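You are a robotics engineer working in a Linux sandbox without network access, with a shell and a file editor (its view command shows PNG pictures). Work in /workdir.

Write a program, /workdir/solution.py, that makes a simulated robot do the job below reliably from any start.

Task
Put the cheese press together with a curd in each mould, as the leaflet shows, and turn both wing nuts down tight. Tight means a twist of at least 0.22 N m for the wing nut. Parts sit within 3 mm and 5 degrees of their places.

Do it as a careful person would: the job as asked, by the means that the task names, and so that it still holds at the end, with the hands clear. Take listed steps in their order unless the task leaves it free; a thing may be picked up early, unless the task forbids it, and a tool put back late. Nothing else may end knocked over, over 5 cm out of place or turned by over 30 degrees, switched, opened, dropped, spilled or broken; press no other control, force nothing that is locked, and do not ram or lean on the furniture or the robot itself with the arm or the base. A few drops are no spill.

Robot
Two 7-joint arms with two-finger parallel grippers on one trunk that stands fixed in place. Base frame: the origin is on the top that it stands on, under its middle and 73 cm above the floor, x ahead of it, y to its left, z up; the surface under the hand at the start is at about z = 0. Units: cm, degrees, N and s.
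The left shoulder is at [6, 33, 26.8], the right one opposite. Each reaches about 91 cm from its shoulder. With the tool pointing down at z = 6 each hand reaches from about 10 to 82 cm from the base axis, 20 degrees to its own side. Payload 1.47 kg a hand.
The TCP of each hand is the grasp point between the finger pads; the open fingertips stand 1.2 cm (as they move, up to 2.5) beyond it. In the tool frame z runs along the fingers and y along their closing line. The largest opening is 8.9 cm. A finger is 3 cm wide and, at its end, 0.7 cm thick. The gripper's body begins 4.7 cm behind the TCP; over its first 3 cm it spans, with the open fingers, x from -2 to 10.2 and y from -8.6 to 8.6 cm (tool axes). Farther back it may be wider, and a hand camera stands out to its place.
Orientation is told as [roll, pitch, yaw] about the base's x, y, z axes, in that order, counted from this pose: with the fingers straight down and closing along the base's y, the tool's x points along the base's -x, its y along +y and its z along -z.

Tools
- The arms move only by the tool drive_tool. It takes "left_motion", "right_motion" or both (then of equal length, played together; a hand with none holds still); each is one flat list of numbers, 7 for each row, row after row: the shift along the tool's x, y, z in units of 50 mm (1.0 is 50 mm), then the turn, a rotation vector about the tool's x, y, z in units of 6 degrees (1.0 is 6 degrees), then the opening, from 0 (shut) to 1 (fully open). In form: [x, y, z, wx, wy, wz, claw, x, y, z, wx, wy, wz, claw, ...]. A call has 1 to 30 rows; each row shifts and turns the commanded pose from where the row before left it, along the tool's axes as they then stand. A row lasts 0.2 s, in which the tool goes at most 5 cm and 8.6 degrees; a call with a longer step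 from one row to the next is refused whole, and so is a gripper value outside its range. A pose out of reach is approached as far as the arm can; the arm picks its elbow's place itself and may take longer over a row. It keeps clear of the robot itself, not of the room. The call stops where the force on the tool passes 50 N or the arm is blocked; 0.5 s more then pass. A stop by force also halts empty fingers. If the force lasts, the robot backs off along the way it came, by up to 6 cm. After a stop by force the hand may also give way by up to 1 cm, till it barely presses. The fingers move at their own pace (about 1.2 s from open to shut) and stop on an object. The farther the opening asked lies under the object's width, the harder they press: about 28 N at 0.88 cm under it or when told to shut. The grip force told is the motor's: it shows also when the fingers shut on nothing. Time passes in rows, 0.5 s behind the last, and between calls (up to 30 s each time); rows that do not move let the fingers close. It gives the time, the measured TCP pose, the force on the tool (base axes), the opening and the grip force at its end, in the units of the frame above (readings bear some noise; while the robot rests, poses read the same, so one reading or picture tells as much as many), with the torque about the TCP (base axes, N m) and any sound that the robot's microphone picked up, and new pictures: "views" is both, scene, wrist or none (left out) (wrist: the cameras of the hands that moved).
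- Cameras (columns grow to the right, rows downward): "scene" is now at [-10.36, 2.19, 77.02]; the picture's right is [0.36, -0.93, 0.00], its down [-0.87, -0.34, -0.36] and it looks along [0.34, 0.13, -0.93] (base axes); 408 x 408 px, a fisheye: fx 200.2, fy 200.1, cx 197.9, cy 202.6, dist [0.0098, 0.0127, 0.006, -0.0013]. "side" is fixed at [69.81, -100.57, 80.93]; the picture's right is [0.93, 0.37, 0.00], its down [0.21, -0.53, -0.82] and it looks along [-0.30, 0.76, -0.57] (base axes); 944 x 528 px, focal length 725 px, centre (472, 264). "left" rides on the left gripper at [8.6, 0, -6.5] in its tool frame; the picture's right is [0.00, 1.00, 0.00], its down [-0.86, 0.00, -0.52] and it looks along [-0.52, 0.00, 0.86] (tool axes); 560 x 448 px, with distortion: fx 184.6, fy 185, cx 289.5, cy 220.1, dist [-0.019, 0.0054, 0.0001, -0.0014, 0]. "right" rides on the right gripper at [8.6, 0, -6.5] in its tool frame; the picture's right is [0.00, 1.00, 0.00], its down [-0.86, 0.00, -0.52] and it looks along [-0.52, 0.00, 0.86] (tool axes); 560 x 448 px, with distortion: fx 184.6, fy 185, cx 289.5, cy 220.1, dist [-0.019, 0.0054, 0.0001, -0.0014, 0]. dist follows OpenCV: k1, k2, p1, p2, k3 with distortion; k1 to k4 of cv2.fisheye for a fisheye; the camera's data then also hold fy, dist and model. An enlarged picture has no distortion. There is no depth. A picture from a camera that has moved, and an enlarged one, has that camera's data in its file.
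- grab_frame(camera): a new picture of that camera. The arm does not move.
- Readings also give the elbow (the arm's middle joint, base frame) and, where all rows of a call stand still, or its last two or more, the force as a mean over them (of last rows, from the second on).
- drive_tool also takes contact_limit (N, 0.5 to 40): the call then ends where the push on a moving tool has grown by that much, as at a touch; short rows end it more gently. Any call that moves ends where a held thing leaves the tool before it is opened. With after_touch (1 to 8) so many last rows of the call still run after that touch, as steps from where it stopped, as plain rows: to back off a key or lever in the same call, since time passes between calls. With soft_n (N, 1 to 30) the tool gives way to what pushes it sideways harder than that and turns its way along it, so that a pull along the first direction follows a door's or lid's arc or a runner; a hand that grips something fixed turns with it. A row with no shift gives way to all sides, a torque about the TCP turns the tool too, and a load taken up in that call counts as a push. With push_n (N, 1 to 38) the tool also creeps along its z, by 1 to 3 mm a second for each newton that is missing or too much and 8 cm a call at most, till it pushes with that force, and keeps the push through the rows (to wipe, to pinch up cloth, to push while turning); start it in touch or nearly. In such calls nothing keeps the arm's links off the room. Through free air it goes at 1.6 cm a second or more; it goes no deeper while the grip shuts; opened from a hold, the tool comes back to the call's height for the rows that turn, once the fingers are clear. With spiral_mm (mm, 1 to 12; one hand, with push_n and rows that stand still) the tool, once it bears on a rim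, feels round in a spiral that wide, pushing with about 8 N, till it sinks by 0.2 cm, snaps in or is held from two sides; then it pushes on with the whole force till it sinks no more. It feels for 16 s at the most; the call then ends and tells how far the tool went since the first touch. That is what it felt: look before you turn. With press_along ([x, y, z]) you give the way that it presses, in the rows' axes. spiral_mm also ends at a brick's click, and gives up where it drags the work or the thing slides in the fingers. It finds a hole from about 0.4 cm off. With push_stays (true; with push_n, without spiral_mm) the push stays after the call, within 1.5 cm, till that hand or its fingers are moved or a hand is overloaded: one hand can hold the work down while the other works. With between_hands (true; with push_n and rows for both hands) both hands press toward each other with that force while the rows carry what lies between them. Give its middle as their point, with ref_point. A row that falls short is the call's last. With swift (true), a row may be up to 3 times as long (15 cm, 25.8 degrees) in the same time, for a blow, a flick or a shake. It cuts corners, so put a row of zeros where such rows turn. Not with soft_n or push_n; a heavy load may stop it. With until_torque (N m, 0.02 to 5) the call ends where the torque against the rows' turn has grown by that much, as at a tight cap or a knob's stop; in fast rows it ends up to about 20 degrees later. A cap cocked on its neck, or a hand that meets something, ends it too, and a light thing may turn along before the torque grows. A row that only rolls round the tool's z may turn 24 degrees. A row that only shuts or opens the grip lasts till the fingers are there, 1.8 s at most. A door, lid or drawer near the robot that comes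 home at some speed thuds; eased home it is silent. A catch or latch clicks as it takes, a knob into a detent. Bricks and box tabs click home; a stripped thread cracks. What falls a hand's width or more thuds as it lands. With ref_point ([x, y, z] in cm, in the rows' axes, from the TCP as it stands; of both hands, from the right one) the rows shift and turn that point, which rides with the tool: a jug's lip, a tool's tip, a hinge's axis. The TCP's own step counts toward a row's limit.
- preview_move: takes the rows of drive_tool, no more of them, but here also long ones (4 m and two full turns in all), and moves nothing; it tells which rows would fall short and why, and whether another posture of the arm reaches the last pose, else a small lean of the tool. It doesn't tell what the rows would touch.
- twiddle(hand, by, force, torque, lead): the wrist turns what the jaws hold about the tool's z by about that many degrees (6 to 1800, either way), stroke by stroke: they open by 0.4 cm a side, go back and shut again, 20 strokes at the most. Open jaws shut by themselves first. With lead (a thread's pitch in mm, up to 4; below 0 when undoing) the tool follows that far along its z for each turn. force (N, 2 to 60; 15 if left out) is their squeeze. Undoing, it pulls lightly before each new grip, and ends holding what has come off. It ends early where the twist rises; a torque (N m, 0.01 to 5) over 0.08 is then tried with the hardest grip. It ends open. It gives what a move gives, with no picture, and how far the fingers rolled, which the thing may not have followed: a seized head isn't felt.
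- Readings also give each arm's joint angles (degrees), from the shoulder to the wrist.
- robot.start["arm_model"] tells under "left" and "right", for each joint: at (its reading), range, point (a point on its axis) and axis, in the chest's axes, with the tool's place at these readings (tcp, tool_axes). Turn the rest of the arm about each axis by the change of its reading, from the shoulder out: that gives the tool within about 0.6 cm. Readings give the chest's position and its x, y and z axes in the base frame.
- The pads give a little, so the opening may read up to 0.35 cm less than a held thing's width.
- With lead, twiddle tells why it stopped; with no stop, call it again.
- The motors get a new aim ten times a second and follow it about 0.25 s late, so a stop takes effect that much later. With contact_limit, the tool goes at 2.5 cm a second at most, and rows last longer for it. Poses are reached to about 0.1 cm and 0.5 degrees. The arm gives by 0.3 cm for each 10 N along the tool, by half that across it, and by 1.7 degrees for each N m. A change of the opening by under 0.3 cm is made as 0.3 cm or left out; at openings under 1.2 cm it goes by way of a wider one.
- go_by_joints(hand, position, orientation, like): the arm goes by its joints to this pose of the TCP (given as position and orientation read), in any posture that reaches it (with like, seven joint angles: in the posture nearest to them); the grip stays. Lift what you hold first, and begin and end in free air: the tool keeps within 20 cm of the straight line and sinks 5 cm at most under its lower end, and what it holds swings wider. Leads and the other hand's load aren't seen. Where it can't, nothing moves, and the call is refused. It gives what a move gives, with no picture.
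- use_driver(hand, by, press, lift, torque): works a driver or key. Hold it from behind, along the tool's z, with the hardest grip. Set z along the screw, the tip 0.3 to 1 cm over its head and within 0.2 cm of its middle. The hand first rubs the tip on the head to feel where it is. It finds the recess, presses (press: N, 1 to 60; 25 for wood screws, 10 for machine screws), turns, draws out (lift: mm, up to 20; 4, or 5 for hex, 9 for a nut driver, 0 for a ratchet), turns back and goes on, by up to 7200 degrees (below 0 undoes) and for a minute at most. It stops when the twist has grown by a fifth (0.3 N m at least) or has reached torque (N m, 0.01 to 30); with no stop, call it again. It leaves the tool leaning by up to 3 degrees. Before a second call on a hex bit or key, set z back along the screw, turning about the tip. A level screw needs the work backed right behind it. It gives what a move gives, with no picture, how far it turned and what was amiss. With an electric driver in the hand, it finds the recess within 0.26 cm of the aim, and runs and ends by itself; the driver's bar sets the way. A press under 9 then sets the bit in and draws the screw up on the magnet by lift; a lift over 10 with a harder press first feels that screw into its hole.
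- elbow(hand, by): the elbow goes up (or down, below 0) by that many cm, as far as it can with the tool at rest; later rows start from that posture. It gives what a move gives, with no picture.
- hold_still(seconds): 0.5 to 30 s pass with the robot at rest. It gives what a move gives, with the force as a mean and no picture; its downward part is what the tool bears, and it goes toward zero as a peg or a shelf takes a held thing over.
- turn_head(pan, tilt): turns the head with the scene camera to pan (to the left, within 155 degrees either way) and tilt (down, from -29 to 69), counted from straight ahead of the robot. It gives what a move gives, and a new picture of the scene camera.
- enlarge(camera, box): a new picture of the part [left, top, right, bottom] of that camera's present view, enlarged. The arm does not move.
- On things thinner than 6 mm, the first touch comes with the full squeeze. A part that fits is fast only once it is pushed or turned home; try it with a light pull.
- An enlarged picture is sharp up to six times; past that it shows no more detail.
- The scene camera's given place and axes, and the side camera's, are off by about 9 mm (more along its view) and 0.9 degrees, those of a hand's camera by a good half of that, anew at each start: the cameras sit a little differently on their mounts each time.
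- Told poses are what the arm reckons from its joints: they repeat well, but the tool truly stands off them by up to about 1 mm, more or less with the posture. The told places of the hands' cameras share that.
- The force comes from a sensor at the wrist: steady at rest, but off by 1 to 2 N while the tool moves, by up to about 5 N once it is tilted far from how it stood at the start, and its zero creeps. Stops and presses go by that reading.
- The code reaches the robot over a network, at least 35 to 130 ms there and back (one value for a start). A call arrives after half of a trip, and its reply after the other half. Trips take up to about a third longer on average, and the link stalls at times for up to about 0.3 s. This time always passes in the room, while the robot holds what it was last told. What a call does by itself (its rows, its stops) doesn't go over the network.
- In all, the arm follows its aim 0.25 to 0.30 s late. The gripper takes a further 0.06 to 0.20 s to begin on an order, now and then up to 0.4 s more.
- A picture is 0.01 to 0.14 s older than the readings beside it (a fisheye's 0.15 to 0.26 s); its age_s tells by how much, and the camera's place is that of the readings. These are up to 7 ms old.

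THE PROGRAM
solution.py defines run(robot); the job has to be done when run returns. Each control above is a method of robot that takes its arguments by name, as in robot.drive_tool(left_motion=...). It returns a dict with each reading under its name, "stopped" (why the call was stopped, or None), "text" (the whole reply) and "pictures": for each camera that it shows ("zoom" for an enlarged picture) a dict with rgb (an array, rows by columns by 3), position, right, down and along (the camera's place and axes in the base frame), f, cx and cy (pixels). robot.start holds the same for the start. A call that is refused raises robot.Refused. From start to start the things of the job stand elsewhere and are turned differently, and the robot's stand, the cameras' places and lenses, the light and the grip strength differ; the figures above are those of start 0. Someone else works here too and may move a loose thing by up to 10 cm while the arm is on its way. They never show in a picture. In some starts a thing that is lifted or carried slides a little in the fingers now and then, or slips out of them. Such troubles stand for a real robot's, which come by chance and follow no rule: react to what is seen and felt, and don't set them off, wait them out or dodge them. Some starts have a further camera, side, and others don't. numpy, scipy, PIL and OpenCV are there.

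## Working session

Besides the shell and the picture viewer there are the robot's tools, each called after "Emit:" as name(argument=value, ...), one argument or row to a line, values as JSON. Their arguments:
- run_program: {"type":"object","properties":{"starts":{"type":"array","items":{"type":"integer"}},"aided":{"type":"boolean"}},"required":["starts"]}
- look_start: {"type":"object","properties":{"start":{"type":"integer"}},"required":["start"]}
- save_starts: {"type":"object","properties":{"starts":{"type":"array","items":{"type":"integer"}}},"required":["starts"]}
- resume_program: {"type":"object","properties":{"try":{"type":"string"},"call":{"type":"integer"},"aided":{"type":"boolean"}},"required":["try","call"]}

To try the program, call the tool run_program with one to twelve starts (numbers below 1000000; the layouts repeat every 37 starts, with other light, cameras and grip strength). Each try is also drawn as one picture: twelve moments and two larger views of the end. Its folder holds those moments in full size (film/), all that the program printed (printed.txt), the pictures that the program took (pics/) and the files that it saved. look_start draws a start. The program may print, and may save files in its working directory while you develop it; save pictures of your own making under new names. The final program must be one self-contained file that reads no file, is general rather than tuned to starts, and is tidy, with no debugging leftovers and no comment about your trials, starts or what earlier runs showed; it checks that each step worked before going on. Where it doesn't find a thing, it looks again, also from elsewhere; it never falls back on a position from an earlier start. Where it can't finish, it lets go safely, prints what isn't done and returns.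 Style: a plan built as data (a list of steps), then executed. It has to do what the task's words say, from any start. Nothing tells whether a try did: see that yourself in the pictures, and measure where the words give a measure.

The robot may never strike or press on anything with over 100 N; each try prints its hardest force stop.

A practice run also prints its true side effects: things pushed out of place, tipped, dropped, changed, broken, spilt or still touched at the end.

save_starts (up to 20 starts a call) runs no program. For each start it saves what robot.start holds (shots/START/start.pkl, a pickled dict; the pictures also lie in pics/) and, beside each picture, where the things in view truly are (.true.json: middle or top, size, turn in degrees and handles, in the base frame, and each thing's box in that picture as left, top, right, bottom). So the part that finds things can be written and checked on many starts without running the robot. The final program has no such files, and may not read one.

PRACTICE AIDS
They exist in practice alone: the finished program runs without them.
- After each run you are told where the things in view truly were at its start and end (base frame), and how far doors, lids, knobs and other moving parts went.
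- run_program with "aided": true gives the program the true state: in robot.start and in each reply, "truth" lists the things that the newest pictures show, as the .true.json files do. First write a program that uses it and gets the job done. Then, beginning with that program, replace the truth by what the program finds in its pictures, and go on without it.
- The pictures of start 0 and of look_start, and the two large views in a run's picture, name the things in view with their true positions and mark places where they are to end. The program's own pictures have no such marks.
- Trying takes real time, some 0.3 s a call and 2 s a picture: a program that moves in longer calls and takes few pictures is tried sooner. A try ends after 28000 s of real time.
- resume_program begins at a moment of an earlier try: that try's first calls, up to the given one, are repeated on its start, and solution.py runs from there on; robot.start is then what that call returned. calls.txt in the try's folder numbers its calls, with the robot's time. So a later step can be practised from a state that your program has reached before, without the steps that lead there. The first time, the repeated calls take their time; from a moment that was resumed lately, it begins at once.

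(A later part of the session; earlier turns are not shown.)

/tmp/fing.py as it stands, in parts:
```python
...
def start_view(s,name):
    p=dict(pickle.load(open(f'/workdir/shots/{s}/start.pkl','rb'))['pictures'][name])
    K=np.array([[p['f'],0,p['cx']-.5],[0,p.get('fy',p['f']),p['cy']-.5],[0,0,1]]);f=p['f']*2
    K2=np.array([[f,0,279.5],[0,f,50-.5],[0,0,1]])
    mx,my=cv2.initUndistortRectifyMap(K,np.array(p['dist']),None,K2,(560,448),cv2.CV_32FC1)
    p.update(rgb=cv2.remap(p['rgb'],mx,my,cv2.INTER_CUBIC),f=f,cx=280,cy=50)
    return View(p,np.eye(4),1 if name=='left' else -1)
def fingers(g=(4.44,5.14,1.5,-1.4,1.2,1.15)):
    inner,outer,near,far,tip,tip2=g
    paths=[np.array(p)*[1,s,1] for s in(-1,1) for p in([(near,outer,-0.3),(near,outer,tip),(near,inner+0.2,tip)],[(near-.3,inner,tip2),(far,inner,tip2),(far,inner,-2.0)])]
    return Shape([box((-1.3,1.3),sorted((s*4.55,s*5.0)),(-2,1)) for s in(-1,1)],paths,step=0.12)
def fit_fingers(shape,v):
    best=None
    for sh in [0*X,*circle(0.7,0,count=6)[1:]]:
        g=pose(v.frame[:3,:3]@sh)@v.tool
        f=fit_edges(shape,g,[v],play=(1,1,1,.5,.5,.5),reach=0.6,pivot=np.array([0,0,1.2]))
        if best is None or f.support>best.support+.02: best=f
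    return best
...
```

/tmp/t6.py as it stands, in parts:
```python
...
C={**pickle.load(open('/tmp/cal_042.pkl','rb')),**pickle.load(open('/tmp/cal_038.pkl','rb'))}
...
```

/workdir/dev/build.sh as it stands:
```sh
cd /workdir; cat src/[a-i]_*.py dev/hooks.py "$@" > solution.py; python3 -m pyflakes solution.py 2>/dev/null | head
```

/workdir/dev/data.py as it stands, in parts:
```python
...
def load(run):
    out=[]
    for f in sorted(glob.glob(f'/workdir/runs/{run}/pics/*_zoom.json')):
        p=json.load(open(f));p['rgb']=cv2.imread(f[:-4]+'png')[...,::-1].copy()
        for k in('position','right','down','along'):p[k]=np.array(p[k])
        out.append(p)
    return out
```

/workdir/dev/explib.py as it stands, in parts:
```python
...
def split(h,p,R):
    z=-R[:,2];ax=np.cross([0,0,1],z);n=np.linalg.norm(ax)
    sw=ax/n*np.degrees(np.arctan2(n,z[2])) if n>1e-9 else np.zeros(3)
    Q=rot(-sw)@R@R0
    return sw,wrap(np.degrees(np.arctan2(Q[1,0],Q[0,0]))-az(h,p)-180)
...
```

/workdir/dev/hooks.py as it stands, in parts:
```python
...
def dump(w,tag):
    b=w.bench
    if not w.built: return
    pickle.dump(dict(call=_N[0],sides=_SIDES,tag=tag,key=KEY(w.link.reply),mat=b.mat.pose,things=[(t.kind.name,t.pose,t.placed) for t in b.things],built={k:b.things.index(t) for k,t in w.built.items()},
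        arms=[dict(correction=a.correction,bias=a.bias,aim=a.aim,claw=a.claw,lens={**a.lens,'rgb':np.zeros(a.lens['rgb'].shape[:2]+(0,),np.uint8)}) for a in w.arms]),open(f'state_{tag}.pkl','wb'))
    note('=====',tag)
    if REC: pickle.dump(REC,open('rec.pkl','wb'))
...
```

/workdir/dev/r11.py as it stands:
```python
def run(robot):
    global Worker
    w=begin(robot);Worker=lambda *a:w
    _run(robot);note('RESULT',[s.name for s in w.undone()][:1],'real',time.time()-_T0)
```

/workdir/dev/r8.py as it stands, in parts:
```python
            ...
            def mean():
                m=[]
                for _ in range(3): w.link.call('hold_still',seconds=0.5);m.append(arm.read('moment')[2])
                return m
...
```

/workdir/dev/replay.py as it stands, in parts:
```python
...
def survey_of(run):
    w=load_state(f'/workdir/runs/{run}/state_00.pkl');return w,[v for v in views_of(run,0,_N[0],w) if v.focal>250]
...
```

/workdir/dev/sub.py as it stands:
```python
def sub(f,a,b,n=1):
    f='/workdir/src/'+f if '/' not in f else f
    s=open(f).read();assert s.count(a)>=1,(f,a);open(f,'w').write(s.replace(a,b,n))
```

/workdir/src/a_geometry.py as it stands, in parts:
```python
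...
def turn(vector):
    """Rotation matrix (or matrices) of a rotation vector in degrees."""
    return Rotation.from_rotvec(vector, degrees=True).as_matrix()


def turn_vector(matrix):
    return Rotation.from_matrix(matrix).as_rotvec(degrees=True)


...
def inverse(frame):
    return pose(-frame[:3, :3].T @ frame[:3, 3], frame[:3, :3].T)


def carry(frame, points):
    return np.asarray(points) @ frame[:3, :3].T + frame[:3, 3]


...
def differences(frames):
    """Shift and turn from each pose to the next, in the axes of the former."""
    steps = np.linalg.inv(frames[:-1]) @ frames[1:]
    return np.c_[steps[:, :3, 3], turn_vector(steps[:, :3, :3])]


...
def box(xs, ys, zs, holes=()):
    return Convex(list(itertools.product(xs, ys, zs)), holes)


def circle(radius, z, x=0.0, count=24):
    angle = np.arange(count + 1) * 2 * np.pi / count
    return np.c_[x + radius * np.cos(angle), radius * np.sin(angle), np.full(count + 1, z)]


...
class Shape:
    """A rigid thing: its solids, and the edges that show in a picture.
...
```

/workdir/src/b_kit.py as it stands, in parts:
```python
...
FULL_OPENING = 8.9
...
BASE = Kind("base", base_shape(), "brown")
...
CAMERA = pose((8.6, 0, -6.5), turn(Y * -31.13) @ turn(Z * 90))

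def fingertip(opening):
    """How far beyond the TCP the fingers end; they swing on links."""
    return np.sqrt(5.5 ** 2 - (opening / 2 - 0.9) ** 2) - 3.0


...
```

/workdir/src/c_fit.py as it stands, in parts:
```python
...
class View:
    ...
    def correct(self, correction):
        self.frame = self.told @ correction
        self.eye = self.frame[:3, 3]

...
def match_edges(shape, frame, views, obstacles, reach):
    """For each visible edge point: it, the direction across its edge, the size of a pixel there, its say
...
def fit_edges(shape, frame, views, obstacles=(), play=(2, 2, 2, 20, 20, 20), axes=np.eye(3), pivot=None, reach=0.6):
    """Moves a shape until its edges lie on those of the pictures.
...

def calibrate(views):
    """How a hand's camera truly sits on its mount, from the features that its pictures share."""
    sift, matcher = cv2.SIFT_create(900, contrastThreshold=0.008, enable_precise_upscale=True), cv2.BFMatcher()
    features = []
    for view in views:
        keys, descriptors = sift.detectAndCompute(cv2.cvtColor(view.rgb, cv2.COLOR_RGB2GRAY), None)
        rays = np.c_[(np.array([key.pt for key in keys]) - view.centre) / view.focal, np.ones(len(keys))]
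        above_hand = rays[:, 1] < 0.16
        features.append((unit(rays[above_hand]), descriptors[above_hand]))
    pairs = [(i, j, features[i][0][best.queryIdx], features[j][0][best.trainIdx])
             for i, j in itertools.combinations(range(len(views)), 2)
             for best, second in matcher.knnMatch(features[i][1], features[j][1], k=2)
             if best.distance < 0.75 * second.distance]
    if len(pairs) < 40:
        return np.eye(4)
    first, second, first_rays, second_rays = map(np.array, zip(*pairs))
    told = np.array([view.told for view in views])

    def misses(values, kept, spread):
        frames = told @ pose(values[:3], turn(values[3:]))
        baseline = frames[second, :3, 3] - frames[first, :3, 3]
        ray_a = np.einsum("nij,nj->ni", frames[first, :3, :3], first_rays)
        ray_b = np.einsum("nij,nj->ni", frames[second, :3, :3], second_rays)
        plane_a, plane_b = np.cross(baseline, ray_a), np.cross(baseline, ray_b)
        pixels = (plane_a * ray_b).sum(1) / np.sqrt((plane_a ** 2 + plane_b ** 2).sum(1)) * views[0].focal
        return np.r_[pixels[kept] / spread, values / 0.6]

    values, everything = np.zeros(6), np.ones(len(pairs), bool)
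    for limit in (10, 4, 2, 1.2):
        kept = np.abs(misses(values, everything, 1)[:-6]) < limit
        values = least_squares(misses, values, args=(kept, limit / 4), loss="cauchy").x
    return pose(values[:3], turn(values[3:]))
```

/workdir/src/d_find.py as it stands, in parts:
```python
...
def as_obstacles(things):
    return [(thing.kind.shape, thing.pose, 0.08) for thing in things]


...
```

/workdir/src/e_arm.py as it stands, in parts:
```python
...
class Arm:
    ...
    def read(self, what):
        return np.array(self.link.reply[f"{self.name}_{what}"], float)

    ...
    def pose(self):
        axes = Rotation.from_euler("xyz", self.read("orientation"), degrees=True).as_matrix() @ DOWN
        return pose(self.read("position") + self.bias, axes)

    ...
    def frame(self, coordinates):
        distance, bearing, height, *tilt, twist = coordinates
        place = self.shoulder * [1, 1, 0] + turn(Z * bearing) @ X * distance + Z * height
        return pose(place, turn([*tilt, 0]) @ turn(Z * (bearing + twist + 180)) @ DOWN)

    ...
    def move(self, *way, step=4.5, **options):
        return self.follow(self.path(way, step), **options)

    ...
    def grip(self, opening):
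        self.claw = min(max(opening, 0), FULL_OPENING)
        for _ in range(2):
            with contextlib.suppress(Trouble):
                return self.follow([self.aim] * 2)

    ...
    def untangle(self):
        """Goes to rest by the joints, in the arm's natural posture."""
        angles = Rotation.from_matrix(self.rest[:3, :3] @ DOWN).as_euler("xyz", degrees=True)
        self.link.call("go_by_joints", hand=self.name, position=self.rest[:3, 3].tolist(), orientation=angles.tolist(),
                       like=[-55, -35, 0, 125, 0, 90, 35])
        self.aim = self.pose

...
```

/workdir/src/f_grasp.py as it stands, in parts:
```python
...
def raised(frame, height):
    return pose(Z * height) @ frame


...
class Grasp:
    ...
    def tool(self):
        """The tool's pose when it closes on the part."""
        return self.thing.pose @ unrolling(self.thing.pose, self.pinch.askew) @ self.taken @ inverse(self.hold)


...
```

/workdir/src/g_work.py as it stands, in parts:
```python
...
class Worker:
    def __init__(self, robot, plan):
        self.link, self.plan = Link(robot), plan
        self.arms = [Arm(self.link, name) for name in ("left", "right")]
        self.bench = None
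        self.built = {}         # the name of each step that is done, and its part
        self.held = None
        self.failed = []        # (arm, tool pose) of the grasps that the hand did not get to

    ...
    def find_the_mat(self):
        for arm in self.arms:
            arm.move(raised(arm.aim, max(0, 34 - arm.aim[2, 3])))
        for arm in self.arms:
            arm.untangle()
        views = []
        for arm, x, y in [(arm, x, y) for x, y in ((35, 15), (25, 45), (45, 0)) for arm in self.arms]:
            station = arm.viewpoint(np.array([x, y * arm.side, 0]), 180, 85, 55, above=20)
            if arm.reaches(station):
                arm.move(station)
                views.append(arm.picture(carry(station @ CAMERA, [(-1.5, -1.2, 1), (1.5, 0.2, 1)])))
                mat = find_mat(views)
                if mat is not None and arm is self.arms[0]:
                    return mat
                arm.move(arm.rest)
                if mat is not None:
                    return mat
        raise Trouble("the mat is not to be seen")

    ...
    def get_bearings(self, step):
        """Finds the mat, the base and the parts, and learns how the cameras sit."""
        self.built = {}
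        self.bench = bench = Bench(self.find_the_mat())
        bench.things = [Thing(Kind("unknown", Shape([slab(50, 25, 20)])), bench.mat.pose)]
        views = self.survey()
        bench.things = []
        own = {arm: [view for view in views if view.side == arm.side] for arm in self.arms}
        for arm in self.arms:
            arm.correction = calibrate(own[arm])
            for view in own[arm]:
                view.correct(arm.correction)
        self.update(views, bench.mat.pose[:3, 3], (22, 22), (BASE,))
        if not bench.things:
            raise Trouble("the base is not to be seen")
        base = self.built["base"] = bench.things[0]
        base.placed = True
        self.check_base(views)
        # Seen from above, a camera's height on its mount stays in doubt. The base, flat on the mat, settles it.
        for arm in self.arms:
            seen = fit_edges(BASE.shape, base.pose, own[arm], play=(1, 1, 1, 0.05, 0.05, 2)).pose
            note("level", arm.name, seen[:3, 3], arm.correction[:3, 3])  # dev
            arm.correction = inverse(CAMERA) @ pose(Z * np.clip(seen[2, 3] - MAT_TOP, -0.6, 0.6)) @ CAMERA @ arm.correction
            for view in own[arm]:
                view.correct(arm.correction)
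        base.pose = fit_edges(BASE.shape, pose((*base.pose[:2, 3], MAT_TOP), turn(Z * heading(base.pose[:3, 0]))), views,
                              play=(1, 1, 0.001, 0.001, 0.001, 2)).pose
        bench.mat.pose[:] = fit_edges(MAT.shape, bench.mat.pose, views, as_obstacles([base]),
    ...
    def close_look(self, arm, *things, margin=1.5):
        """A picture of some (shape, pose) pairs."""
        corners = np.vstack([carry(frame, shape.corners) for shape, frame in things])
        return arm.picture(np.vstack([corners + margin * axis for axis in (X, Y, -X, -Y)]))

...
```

View /tmp/m.jpg

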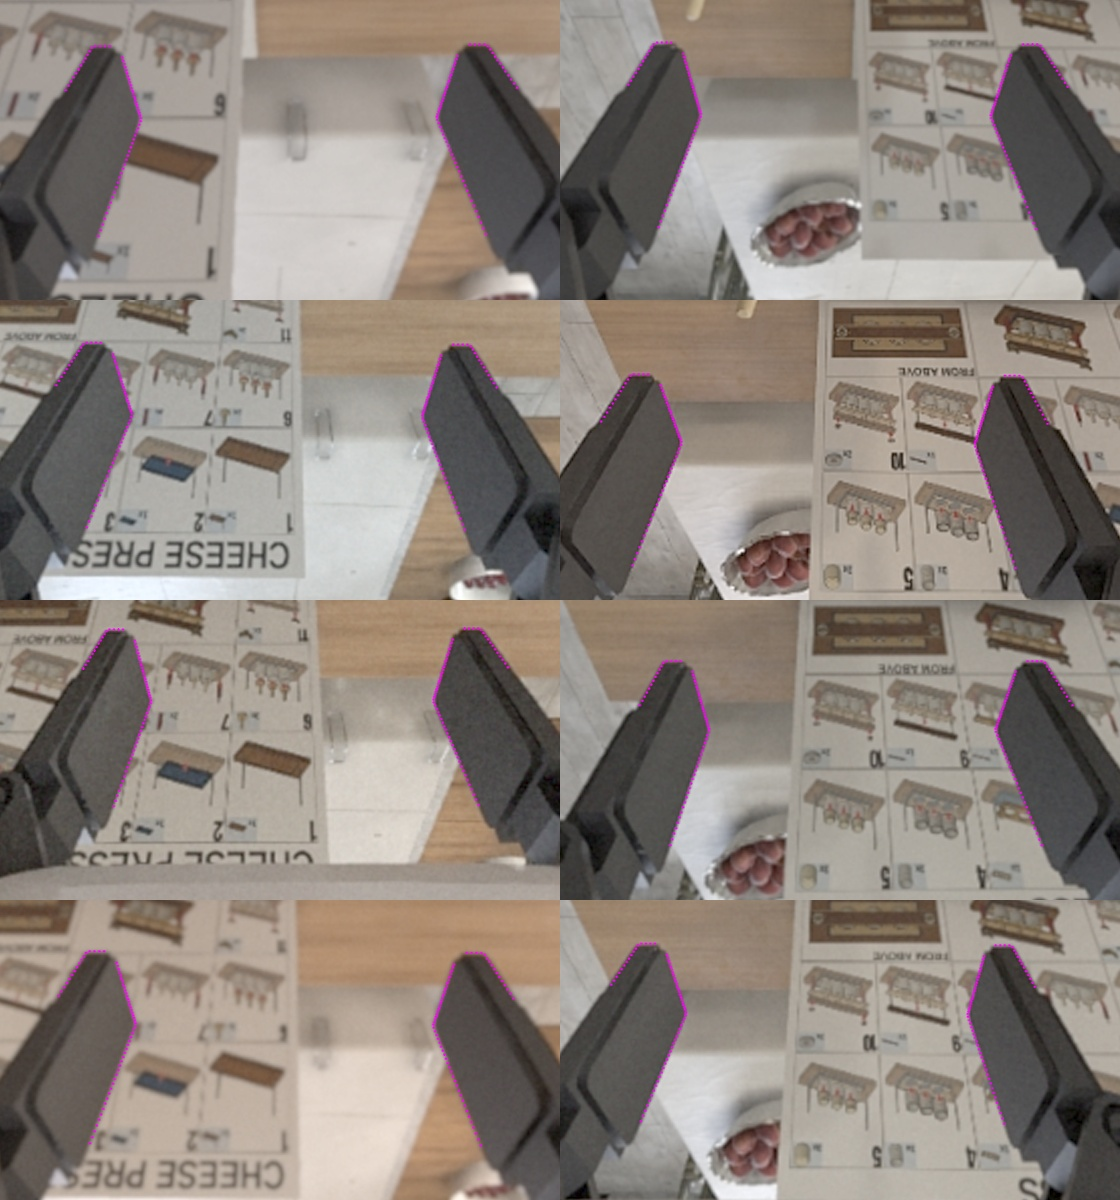

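```bash
cd /workdir; cat > /tmp/t11.py <<'E'
__name__='x';exec(open('/tmp/fing.py').read())
import inspect
src=open('/workdir/src/c_fit.py').read();src=src[src.index('def calibrate'):]
src=src.replace('def calibrate(views):','def calibrate(views,seen,sig):').replace('values / 0.6]','values / 0.6,(carry(CAMERA@pose(values[:3],turn(values[3:])),seen)-TIP)/sig]').replace('[:-6]','[:-9]').replace('values = least','values = least').replace('np.zeros(6), np','np.r_[carry(inverse(CAMERA),TIP)-seen,0,0,0], np')
src=src.replace('loss="cauchy"','loss=loss')
def loss(z):
    r=np.array([np.log1p(z),1/(1+z),-1/(1+z)**2]);r[:,-9:]=[z[-9:],np.ones(9),np.zeros(9)];return r
exec(src);TIP=np.array([0,0,1.2])
sh=fingers((4.44,5.1,1.5,-1.4,1.16,1.15));C=pickle.load(open(f'/tmp/cal_{sys.argv[1]}.pkl','rb'));D=[]
for (run,side),cs in C.items():
    v=start_view(int(run.split('start')[1]),'left' if side>0 else 'right');f=fit_fingers(sh,v);seen=carry(inverse(v.told)@f.pose,TIP)
    w,V=survey_of(run);vs=[x for x in V if x.side==side]
    cs['f01']=calibrate(vs,seen,0.01)
    d=[carry(CAMERA@cs[k],seen)-TIP for k in('old',1,'f01')];D.append(d)
    for x in vs: x.correct(cs['f01'])
    P=w.built['base'].pose.copy()
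    if run=='042_start34': P[1,3]=4
    fb=fit_edges(BASE.shape,P,vs,as_obstacles(w.bench.fixtures),reach=0.8)
    print(run,side,round(f.support,2),*d,turn_vector(cs['f01'][:3,:3]),fb.pose[:3,3],round(fb.support,2),flush=True)
print(np.mean(D,0),np.std(D,0));pickle.dump(C,open(f'/tmp/cal_{sys.argv[1]}.pkl','wb'))
E
python3 /tmp/t11.py 042 > /tmp/a.txt & python3 /tmp/t11.py 038 > /tmp/b.txt; wait; cat /tmp/a.txt; tail -7 /tmp/b.txt; python3 /tmp/t6.py
```

```text
042_start15 1 0.86 [0.07 0.04 0.02] [ 0.05  0.01 -0.03] [ 0.01  0.01 -0.  ] [-0.9   0.14  0.19] [30.66  9.11  1.1 ] 0.8
042_start15 -1 0.96 [0.1  0.02 0.05] [ 0.01  0.01 -0.14] [ 0.01  0.   -0.01] [-0.17 -0.12  0.5 ] [30.56  8.74  1.08] 0.82
042_start19 1 0.86 [-0.18 -0.07 -0.17] [ 0.03  0.08 -0.05] [-0.01 -0.   -0.  ] [ 0.17 -0.23  0.51] [35.42  4.18  0.89] 0.8
042_start19 -1 0.94 [0.03 0.11 0.01] [ 0.06  0.   -0.12] [ 0.01  0.01 -0.  ] [ 0.5   0.24 -0.08] [35.6   3.85  1.03] 0.84
042_start21 1 0.85 [ 0.09  0.02 -0.07] [ 0.11  0.01 -0.03] [ 0.01  0.01 -0.  ] [ 0.57 -0.17  0.13] [35.63  9.01  1.04] 0.9
042_start21 -1 0.91 [ 0.07  0.03 -0.08] [ 0.05  0.04 -0.14] [ 0.01  0.   -0.  ] [-0.15 -0.17 -0.13] [35.51  8.88  0.97] 0.88
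042_start24 1 0.9 [-0.04 -0.01 -0.13] [ 0.11  0.04 -0.05] [-0.   -0.01 -0.  ] [-0.3   0.13 -0.24] [35.63  9.14  0.91] 0.83
042_start24 -1 0.89 [ 0.06  0.03 -0.1 ] [ 0.05  0.02 -0.14] [ 0.02  0.01 -0.01] [-0.89  0.27  0.3 ] [35.67  8.9   0.95] 0.87
042_start28 1 0.96 [ 0.05 -0.04  0.03] [0.12 0.02 0.03] [ 0.01 -0.01 -0.01] [-0.18 -0.27  0.05] [35.47  4.12  1.1 ] 0.85
042_start28 -1 0.94 [ 0.03 -0.03 -0.06] [ 0.1  -0.01 -0.1 ] [ 0.01 -0.   -0.01] [0.15 0.04 0.44] [35.69  4.11  1.01] 0.9
042_start29 1 0.93 [ 0.14 -0.22  0.05] [ 0.11  0.03 -0.  ] [ 0.   -0.01  0.  ] [-0.47 -0.23  0.42] [35.55  4.22  0.98] 0.87
042_start29 -1 0.95 [ 0.05  0.02 -0.19] [-0.07  0.   -0.17] [ 0.01  0.   -0.01] [ 0.09 -0.38 -0.21] [35.54  4.13  0.91] 0.83
042_start32 1 0.96 [ 0.07  0.1  -0.06] [ 0.01  0.01 -0.08] [ 0.01  0.02 -0.01] [0.04 0.06 0.66] [35.45  4.14  1.07] 0.86
042_start32 -1 0.94 [ 0.1  -0.02 -0.17] [ 0.12  0.01 -0.1 ] [ 0.01  0.   -0.  ] [ 0.06  0.51 -0.6 ] [35.57  4.04  0.88] 0.87
042_start33 1 0.87 [0.05 0.02 0.03] [ 0.03  0.01 -0.05] [ 0.01  0.   -0.  ] [-0.66  0.2   0.75] [35.5   4.16  1.1 ] 0.87
042_start33 -1 0.91 [ 0.08  0.01 -0.09] [ 0.08  0.01 -0.07] [ 0.01  0.   -0.  ] [ 0.24 -0.19  0.42] [35.65  3.95  0.93] 0.92
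042_start34 1 0.95 [-0.25  0.35 -0.17] [-0.33 -0.1  -0.19] [ 0.01  0.   -0.  ] [ 0.13 -0.52  0.06] [35.61  3.8   1.1 ] 0.6
042_start34 -1 0.87 [ 0.05  0.01 -0.15] [-0.05  0.04 -0.17] [ 0.01  0.   -0.01] [-0.59 -0.36 -0.05] [35.49  3.98  0.9 ] 0.89
042_start35 1 0.89 [ 0.04 -0.03  0.03] [ 0.05  0.01 -0.03] [ 0.01 -0.   -0.  ] [ 0.07 -0.51  0.22] [35.57 -6.09  1.06] 0.9
042_start35 -1 0.97 [ 0.02 -0.   -0.17] [ 0.05  0.02 -0.13] [ 0.    0.   -0.01] [ 0.32 -0.29  0.31] [35.43 -6.06  0.94] 0.88
042_start36 1 0.93 [0.02 0.04 0.01] [ 0.06  0.02 -0.03] [-0.  0. -0.] [ 0.21 -0.04 -0.18] [35.66  9.01  1.07] 0.91
042_start36 -1 0.94 [-0.04 -0.04 -0.09] [ 0.04  0.01 -0.12] [ 0.   -0.01 -0.01] [0.04 0.48 0.12] [35.45  8.91  0.93] 0.85
042_start6 1 0.84 [ 0.1  -0.    0.05] [ 0.07  0.06 -0.02] [ 0.01  0.   -0.01] [-0.58 -0.12  0.06] [35.53  4.1   1.12] 0.88
042_start6 -1 0.93 [ 0.06  0.   -0.1 ] [ 0.04 -0.01 -0.13] [ 0.01 -0.01 -0.01] [-0.52  0.19  0.11] [35.5   3.83  1.  ] 0.88
[[ 0.03  0.01 -0.06]
 [ 0.04  0.01 -0.09]
 [ 0.01  0.   -0.01]] [[0.08 0.09 0.08]
 [0.09 0.03 0.06]
 [0.   0.01 0.  ]]
038_start6 1 0.84 [ 0.05  0.08 -0.01] [ 0.1   0.05 -0.01] [ 0.01  0.01 -0.01] [-0.52 -0.13  0.03] [35.54  4.1   1.08] 0.87
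038_start6 -1 0.93 [ 0.1   0.03 -0.1 ] [ 0.04  0.02 -0.16] [ 0.01  0.01 -0.  ] [-0.48  0.19  0.13] [35.5   3.83  0.96] 0.88
[[ 0.06 -0.   -0.07]
 [ 0.05  0.02 -0.09]
 [ 0.01  0.   -0.  ]] [[0.08 0.06 0.06]
 [0.07 0.03 0.06]
 [0.01 0.01 0.  ]]
('held', 'f01') 794 rms 0.185 [0.14 0.26 0.52]
('held', 'old') 794 rms 0.179 [0.15 0.25 0.49]
('held', 0.03) 794 rms 0.172 [0.14 0.24 0.44]
('held', 0.1) 794 rms 0.175 [0.14 0.25 0.48]
('held', 1) 794 rms 0.195 [0.14 0.28 0.58]
('judged', 'f01') 359 rms 0.149 [0.13 0.21 0.31]
('judged', 'old') 359 rms 0.162 [0.14 0.23 0.34]
('judged', 0.03) 359 rms 0.157 [0.14 0.22 0.29]
('judged', 0.1) 359 rms 0.152 [0.13 0.21 0.33]
('judged', 1) 359 rms 0.156 [0.13 0.21 0.42]
('loose', 'f01') 475 rms 0.157 [0.13 0.21 0.44]
('loose', 'old') 475 rms 0.164 [0.14 0.22 0.45]
('loose', 0.03) 475 rms 0.158 [0.13 0.22 0.45]
('loose', 0.1) 475 rms 0.160 [0.13 0.22 0.41]
('loose', 1) 475 rms 0.171 [0.13 0.23 0.49]
042_start15 1 41 [0.3, 0.3, 0.28, 0.27, 0.26] | 042_start15 -1 42 [0.18, 0.19, 0.27, 0.36, 0.26] | 042_start19 1 36 [0.21, 0.18, 0.18, 0.26, 0.27] | 042_start19 -1 49 [0.23, 0.22, 0.19, 0.16, 0.16] | 042_start21 1 39 [0.15, 0.18, 0.19, 0.2, 0.14] | 042_start21 -1 34 [0.09, 0.1, 0.12, 0.13, 0.08] | 042_start24 1 39 [0.13, 0.12, 0.15, 0.2, 0.17] | 042_start24 -1 40 [0.15, 0.15, 0.15, 0.15, 0.15] | 042_start28 1 29 [0.11, 0.1, 0.1, 0.1, 0.13] | 042_start28 -1 42 [0.15, 0.16, 0.17, 0.18, 0.17] | 042_start29 1 30 [0.32, 0.27, 0.18, 0.15, 0.16] | 042_start29 -1 45 [0.16, 0.14, 0.11, 0.09, 0.24] | 042_start32 1 31 [0.12, 0.11, 0.12, 0.14, 0.13] | 042_start32 -1 43 [0.15, 0.15, 0.19, 0.22, 0.2] | 042_start33 1 30 [0.13, 0.12, 0.12, 0.13, 0.14] | 042_start33 -1 42 [0.15, 0.15, 0.15, 0.16, 0.15] | 042_start34 1 12 [0.38, 0.36, 0.34, 0.38, 0.42] | 042_start34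 -1 4 [0.09, 0.09, 0.12, 0.14, 0.12] | 042_start35 1 21 [0.18, 0.17, 0.16, 0.16, 0.14] | 042_start35 -1 51 [0.15, 0.13, 0.12, 0.12, 0.1] | 042_start36 1 37 [0.17, 0.18, 0.18, 0.18, 0.16] | 042_start36 -1 40 [0.2, 0.2, 0.18, 0.16, 0.12] | 042_start6 1 32 [0.15, 0.13, 0.1, 0.1, 0.13] | 042_start6 -1 45 [0.13, 0.14, 0.14, 0.14, 0.13] | 038_start13 1 20 [0.12, 0.11, 0.09, 0.08, 0.09] | 038_start13 -1 46 [0.12, 0.12, 0.12, 0.12, 0.13] | 038_start17 1 30 [0.12, 0.12, 0.15, 0.16, 0.11] | 038_start17 -1 38 [0.17, 0.15, 0.14, 0.13, 0.17] | 038_start18 1 20 [0.16, 0.14, 0.13, 0.12, 0.14] | 038_start18 -1 50 [0.14, 0.13, 0.12, 0.12, 0.15] | 038_start19 1 33 [0.28, 0.24, 0.22, 0.27, 0.33] | 038_start19 -1 46 [0.2, 0.19, 0.18, 0.17, 0.14] | 038_start21 1 32 [0.14, 0.15, 0.18, 0.19, 0.14] | 038_start21 -1 33 [0.09, 0.1, 0.11, 0.11, 0.09] | 038_start22 1 24 [0.17, 0.21, 0.23, 0.24, 0.19] | 038_start22 -1 40 [0.1, 0.1, 0.11, 0.11, 0.11] | 038_start23 1 32 [0.14, 0.14, 0.12, 0.11, 0.13] | 038_start23 -1 34 [0.08, 0.1, 0.13, 0.15, 0.08] | 038_start24 1 25 [0.2, 0.17, 0.16, 0.16, 0.14] | 038_start24 -1 31 [0.13, 0.13, 0.14, 0.14, 0.14] | 038_start25 1 32 [0.23, 0.21, 0.28, 0.37, 0.21] | 038_start25 -1 36 [0.14, 0.13, 0.13, 0.12, 0.14] | 038_start26 1 32 [0.13, 0.12, 0.09, 0.08, 0.09] | 038_start26 -1 32 [0.1, 0.11, 0.18, 0.22, 0.16] | 038_start29 1 16 [0.28, 0.28, 0.3, 0.31, 0.26] | 038_start29 -1 40 [0.14, 0.14, 0.1, 0.08, 0.2] | 038_start6 1 16 [0.13, 0.14, 0.16, 0.17, 0.13] | 038_start6 -1 36 [0.17, 0.16, 0.15, 0.16, 0.15] | 
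```

```bash
cd /workdir; python3 - <<'E'
exec(open('dev/sub.py').read())
sub('b_kit.py','''

def fingertip(opening):
''','''FINGER_ENDS = Shape([box((-1.2, 1.2), (4.6 * side, 5 * side), (-2, 1)) for side in (-1, 1)],
                    [np.array(path) * [1, side, 1] for side in (-1, 1)
                     for path in ([(1.53, 5.1, -0.3), (1.53, 5.1, 1.14), (1.53, 4.7, 1.14)],
                                  [(1.2, 4.44, 1.12), (-1.35, 4.44, 1.12), (-1.35, 4.44, -2)])], step=0.12)


def fingertip(opening):
''')
sub('c_fit.py','''def calibrate(views):
    """How a hand's camera truly sits on its mount, from the features that its pictures share."""
''','''def find_fingers(view):
    """Where in its own frame a hand's camera sees the middle between the open fingers, or None."""
    view.hand = []
    guesses = [pose(view.frame[:3, :3] @ shift) @ view.tool for shift in (0 * X, *circle(0.7, 0, count=6)[1:])]
    fit = max((fit_edges(FINGER_ENDS, guess, [view], play=(1, 1, 1, 0.5, 0.5, 0.5)) for guess in guesses),
              key=lambda fit: fit.support)
    note("fingers", differences(np.array([view.tool, fit.pose]))[0], fit.support, fit.count)  # dev
    return carry(inverse(view.frame) @ fit.pose, FINGER_ENDS.middle) if fit.support > 0.65 else None


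def calibrate(views, fingers):
    """How a hand's camera truly sits on its mount, from where it sees the fingers and the features that its pictures share."""
    def mount(values):
        if fingers is None:
            return pose(values[:3], turn(values[3:]))
        return pose(carry(inverse(CAMERA), FINGER_ENDS.middle), turn(values[3:])) @ pose(-fingers)

''')
sub('c_fit.py','''        return np.eye(4)
    first''','''        return mount(np.zeros(6))
    first''')
sub('c_fit.py','frames = told @ pose(values[:3], turn(values[3:]))','frames = told @ mount(values)')
sub('c_fit.py','''loss="cauchy").x
    return pose(values[:3], turn(values[3:]))''','''loss="cauchy").x
    return mount(values)''')
sub('g_work.py','''        for arm in self.arms:
            arm.move(raised(arm.aim, max(0, 34 - arm.aim[2, 3])))
        for arm in self.arms:
            arm.untangle()
''','''        for arm in self.arms:
            arm.untangle()
''')
sub('g_work.py','''        self.built = {}
        self.bench = bench''','''        self.built, fingers = {}, {}
        for arm in self.arms:
            arm.move(raised(arm.aim, max(0, 34 - arm.aim[2, 3])))
            arm.grip(FULL_OPENING)
            fingers[arm] = find_fingers(self.close_look(arm, (FINGER_ENDS, arm.aim)))
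        self.bench = bench''')
sub('g_work.py','calibrate(own[arm])','calibrate(own[arm], fingers[arm])')
sub('g_work.py','''        # Seen from above, a camera's height on its mount stays in doubt. The base, flat on the mat, settles it.
''','''        # Each arm reckons its height a little wrongly. The base, flat on the mat, shows by how much.
''')
E
bash dev/build.sh dev/r11.py; cat > /tmp/t12.py <<'E'
__name__='x';exec(open('/tmp/fing.py').read())
R=[];S=[]
def note(*a): S.append(a[2])
for s in range(37):
    for n in('left','right'):
        v=start_view(s,n);q=find_fingers(v)
        R.append(carry(CAMERA,q)-FINGER_ENDS.middle)
print(np.mean(R,0),np.std(R,0),np.sort(S)[:10])
for run in('042_start34','043_start34','042_start29','038_start29'):
    w,V=survey_of(run);c=calibrate([v for v in V if v.side==1],find_fingers(start_view(int(run[-2:]),'left')));print(run,c[:3,3],turn_vector(c[:3,:3]))
E
python3 /tmp/t12.py
```

```text
Traceback (most recent call last):
  File "/tmp/t12.py", line 7, in <module>
    R.append(carry(CAMERA,q)-FINGER_ENDS.middle)
             ~~~~~^^^^^^^^^^
  File "solution.py", line 49, in carry
    return np.asarray(points) @ frame[:3, :3].T + frame[:3, 3]
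           ~~~~~~~~~~~~~~~~~~~^~~~~~~~~~~~~~~~~
ValueError: matmul: Input operand 0 does not have enough dimensions (has 0, gufunc core with signature (n?,k),(k,m?)->(n?,m?) requires 1)
```

```bash
cd /workdir; cat > /tmp/t12.py <<'E'
__name__='x';exec(open('/tmp/fing.py').read())
R=[];S=[]
def note(*a): S.append(a[1:])
for s in range(37):
    for n in('left','right'):
        v=start_view(s,n);q=find_fingers(v)
        if q is None: print(s,n,S[-1])
        else: R.append(carry(CAMERA,q)-FINGER_ENDS.middle)
print(np.mean(R,0),np.std(R,0),np.sort([s[1] for s in S])[:10],np.abs(R).max(0))
for run in('042_start34','043_start34','042_start29','038_start29'):
    w,V=survey_of(run);c=calibrate([v for v in V if v.side==1],find_fingers(start_view(int(run[-2:]),'left')));print(run,c[:3,3],turn_vector(c[:3,:3]))
E
python3 /tmp/t12.py
```

```text
12 right (array([-0.11, -0.31, -0.95, -0.34,  0.25,  0.47]), np.float64(0.5678284799818657), 117)
[-0.09  0.02  0.01] [0.45 0.31 0.57] [0.57 0.81 0.82 0.83 0.83 0.84 0.84 0.84 0.85 0.85] [1.12 1.27 1.32]Traceback (most recent call last):
  File "/tmp/t12.py", line 11, in <module>
    w,V=survey_of(run);c=calibrate([v for v in V if v.side==1],find_fingers(start_view(int(run[-2:]),'left')));print(run,c[:3,3],turn_vector(c[:3,:3]))
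        ~~~~~~~~~^^^^^
  File "<string>", line 16, in survey_of
  File "<string>", line 7, in load_state
TypeError: 'list' object is not callable
```

```bash
cd /workdir; python3 - <<'E'
exec(open('dev/sub.py').read())
sub('c_fit.py','''    guesses = [pose(view.frame[:3, :3] @ shift) @ view.tool for shift in (0 * X, *circle(0.7, 0, count=6)[1:])]
''','''    guesses = [view.tool @ pose(shift) for shift in itertools.product((-0.8, 0, 0.8), (-0.6, 0, 0.6), (-1, 0, 1))]
''')
E
bash dev/build.sh dev/r11.py; cat > /tmp/t12.py <<'E'
__name__='x';exec(open('/tmp/fing.py').read())
RR=[];S=[];off=[];t=time.time()
def note(*a): S.append(a[1:])
for s in range(37):
    for n in('left','right'):
        v=start_view(s,n);q=find_fingers(v)
        if q is None: print(s,n,S[-1])
        else:
            RR.append(carry(CAMERA,q)-FINGER_ENDS.middle);d=S[-1][0]
            m=match_edges(FINGER_ENDS,v.tool@pose(d[:3],turn(d[3:])),[v],(),0.12)
            if len(m[0])==len(FINGER_ENDS.points): off.append(np.where(m[5][:,0]>.3,m[4][:,0],np.nan))
print(np.mean(RR,0),np.std(RR,0),np.sort([s[1] for s in S])[:10],np.abs(RR).max(0),time.time()-t);print((np.nanmedian(off,0)*100).round().astype(int))
for run in('042_start34','043_start34','042_start29','038_start29'):
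    w,V=survey_of(run);c=calibrate([v for v in V if v.side==1],find_fingers(start_view(int(run[-2:]),'left')));print(run,c[:3,3],turn_vector(c[:3,:3]))
E
python3 /tmp/t12.py
```

```text
[-0.1   0.02 -0.01] [0.45 0.3  0.6 ] [0.73 0.81 0.82 0.83 0.83 0.84 0.84 0.84 0.85 0.85] [1.12 1.06 1.57] 17.94843888282776
[ 6  6  6  6  6  6  6  6  6  6  5  2 -3 -3 -2  1  1  1  1  1  1  1  1  1  1  1  1  1  1  0  0  0  0  0 -1 -2 -1  1  2  2  2  2  2  2  2  2  2  2  2  2  2  2  2  2  2  2  2  2  2  2  2  2 -6 -6 -6 -6 -6 -6 -6 -6 -5 -5 -5 -3  2  2  3 -1 -1 -1 -1 -1 -1
 -1 -1 -1 -1 -1  0  0  0  0  0  0  0  0  1  2  2 -1 -2 -2 -2 -2 -2 -2 -2 -2 -2 -2 -2 -2 -2 -2 -2 -2 -2 -2 -2 -2 -2 -2 -2 -2]
042_start34 [-0.04 -0.01  0.64] [ 0.07 -0.51  0.06]
043_start34 [-0.04 -0.02  0.64] [ 0.   -0.47  0.11]
042_start29 [0.32 0.14 1.18] [-0.53 -0.24  0.42]
038_start29 [0.34 0.14 1.18] [-0.53 -0.31  0.48]
```

```bash
cd /workdir; ls; ls runs | tail -5; wc -l src/*; cat dev/build.sh; cat dev/r11.py; grep -n "FINGER_ENDS" -A8 src/b_kit.py
```

```text
dev
pics
runs
shots
solution.py
src
src_bak10
src_bak5
src_bak6
src_bak7
src_bak8
src_bak9
start0
tmp
042_start35
042_start36
042_start6
043_start24
043_start34
   192 src/a_geometry.py
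   191 src/b_kit.py
   174 src/c_fit.py
   256 src/d_find.py
   198 src/e_arm.py
   299 src/f_grasp.py
   740 src/g_work.py
    26 src/h_plan.py
    21 src/i_run.py
  2097 total
cd /workdir; cat src/[a-i]_*.py dev/hooks.py "$@" > solution.py; python3 -m pyflakes solution.py 2>/dev/null | head
def run(robot):
    global Worker
    w=begin(robot);Worker=lambda *a:w
    _run(robot);note('RESULT',[s.name for s in w.undone()][:1],'real',time.time()-_T0)
154:FINGER_ENDS = Shape([box((-1.2, 1.2), (4.6 * side, 5 * side), (-2, 1)) for side in (-1, 1)],
155-                    [np.array(path) * [1, side, 1] for side in (-1, 1)
156-                     for path in ([(1.53, 5.1, -0.3), (1.53, 5.1, 1.14), (1.53, 4.7, 1.14)],
157-                                  [(1.2, 4.44, 1.12), (-1.35, 4.44, 1.12), (-1.35, 4.44, -2)])], step=0.12)
158-
159-
160-def fingertip(opening):
161-    """How far beyond the TCP the fingers end; they swing on links."""
162-    return np.sqrt(5.5 ** 2 - (opening / 2 - 0.9) ** 2) - 3.0
```

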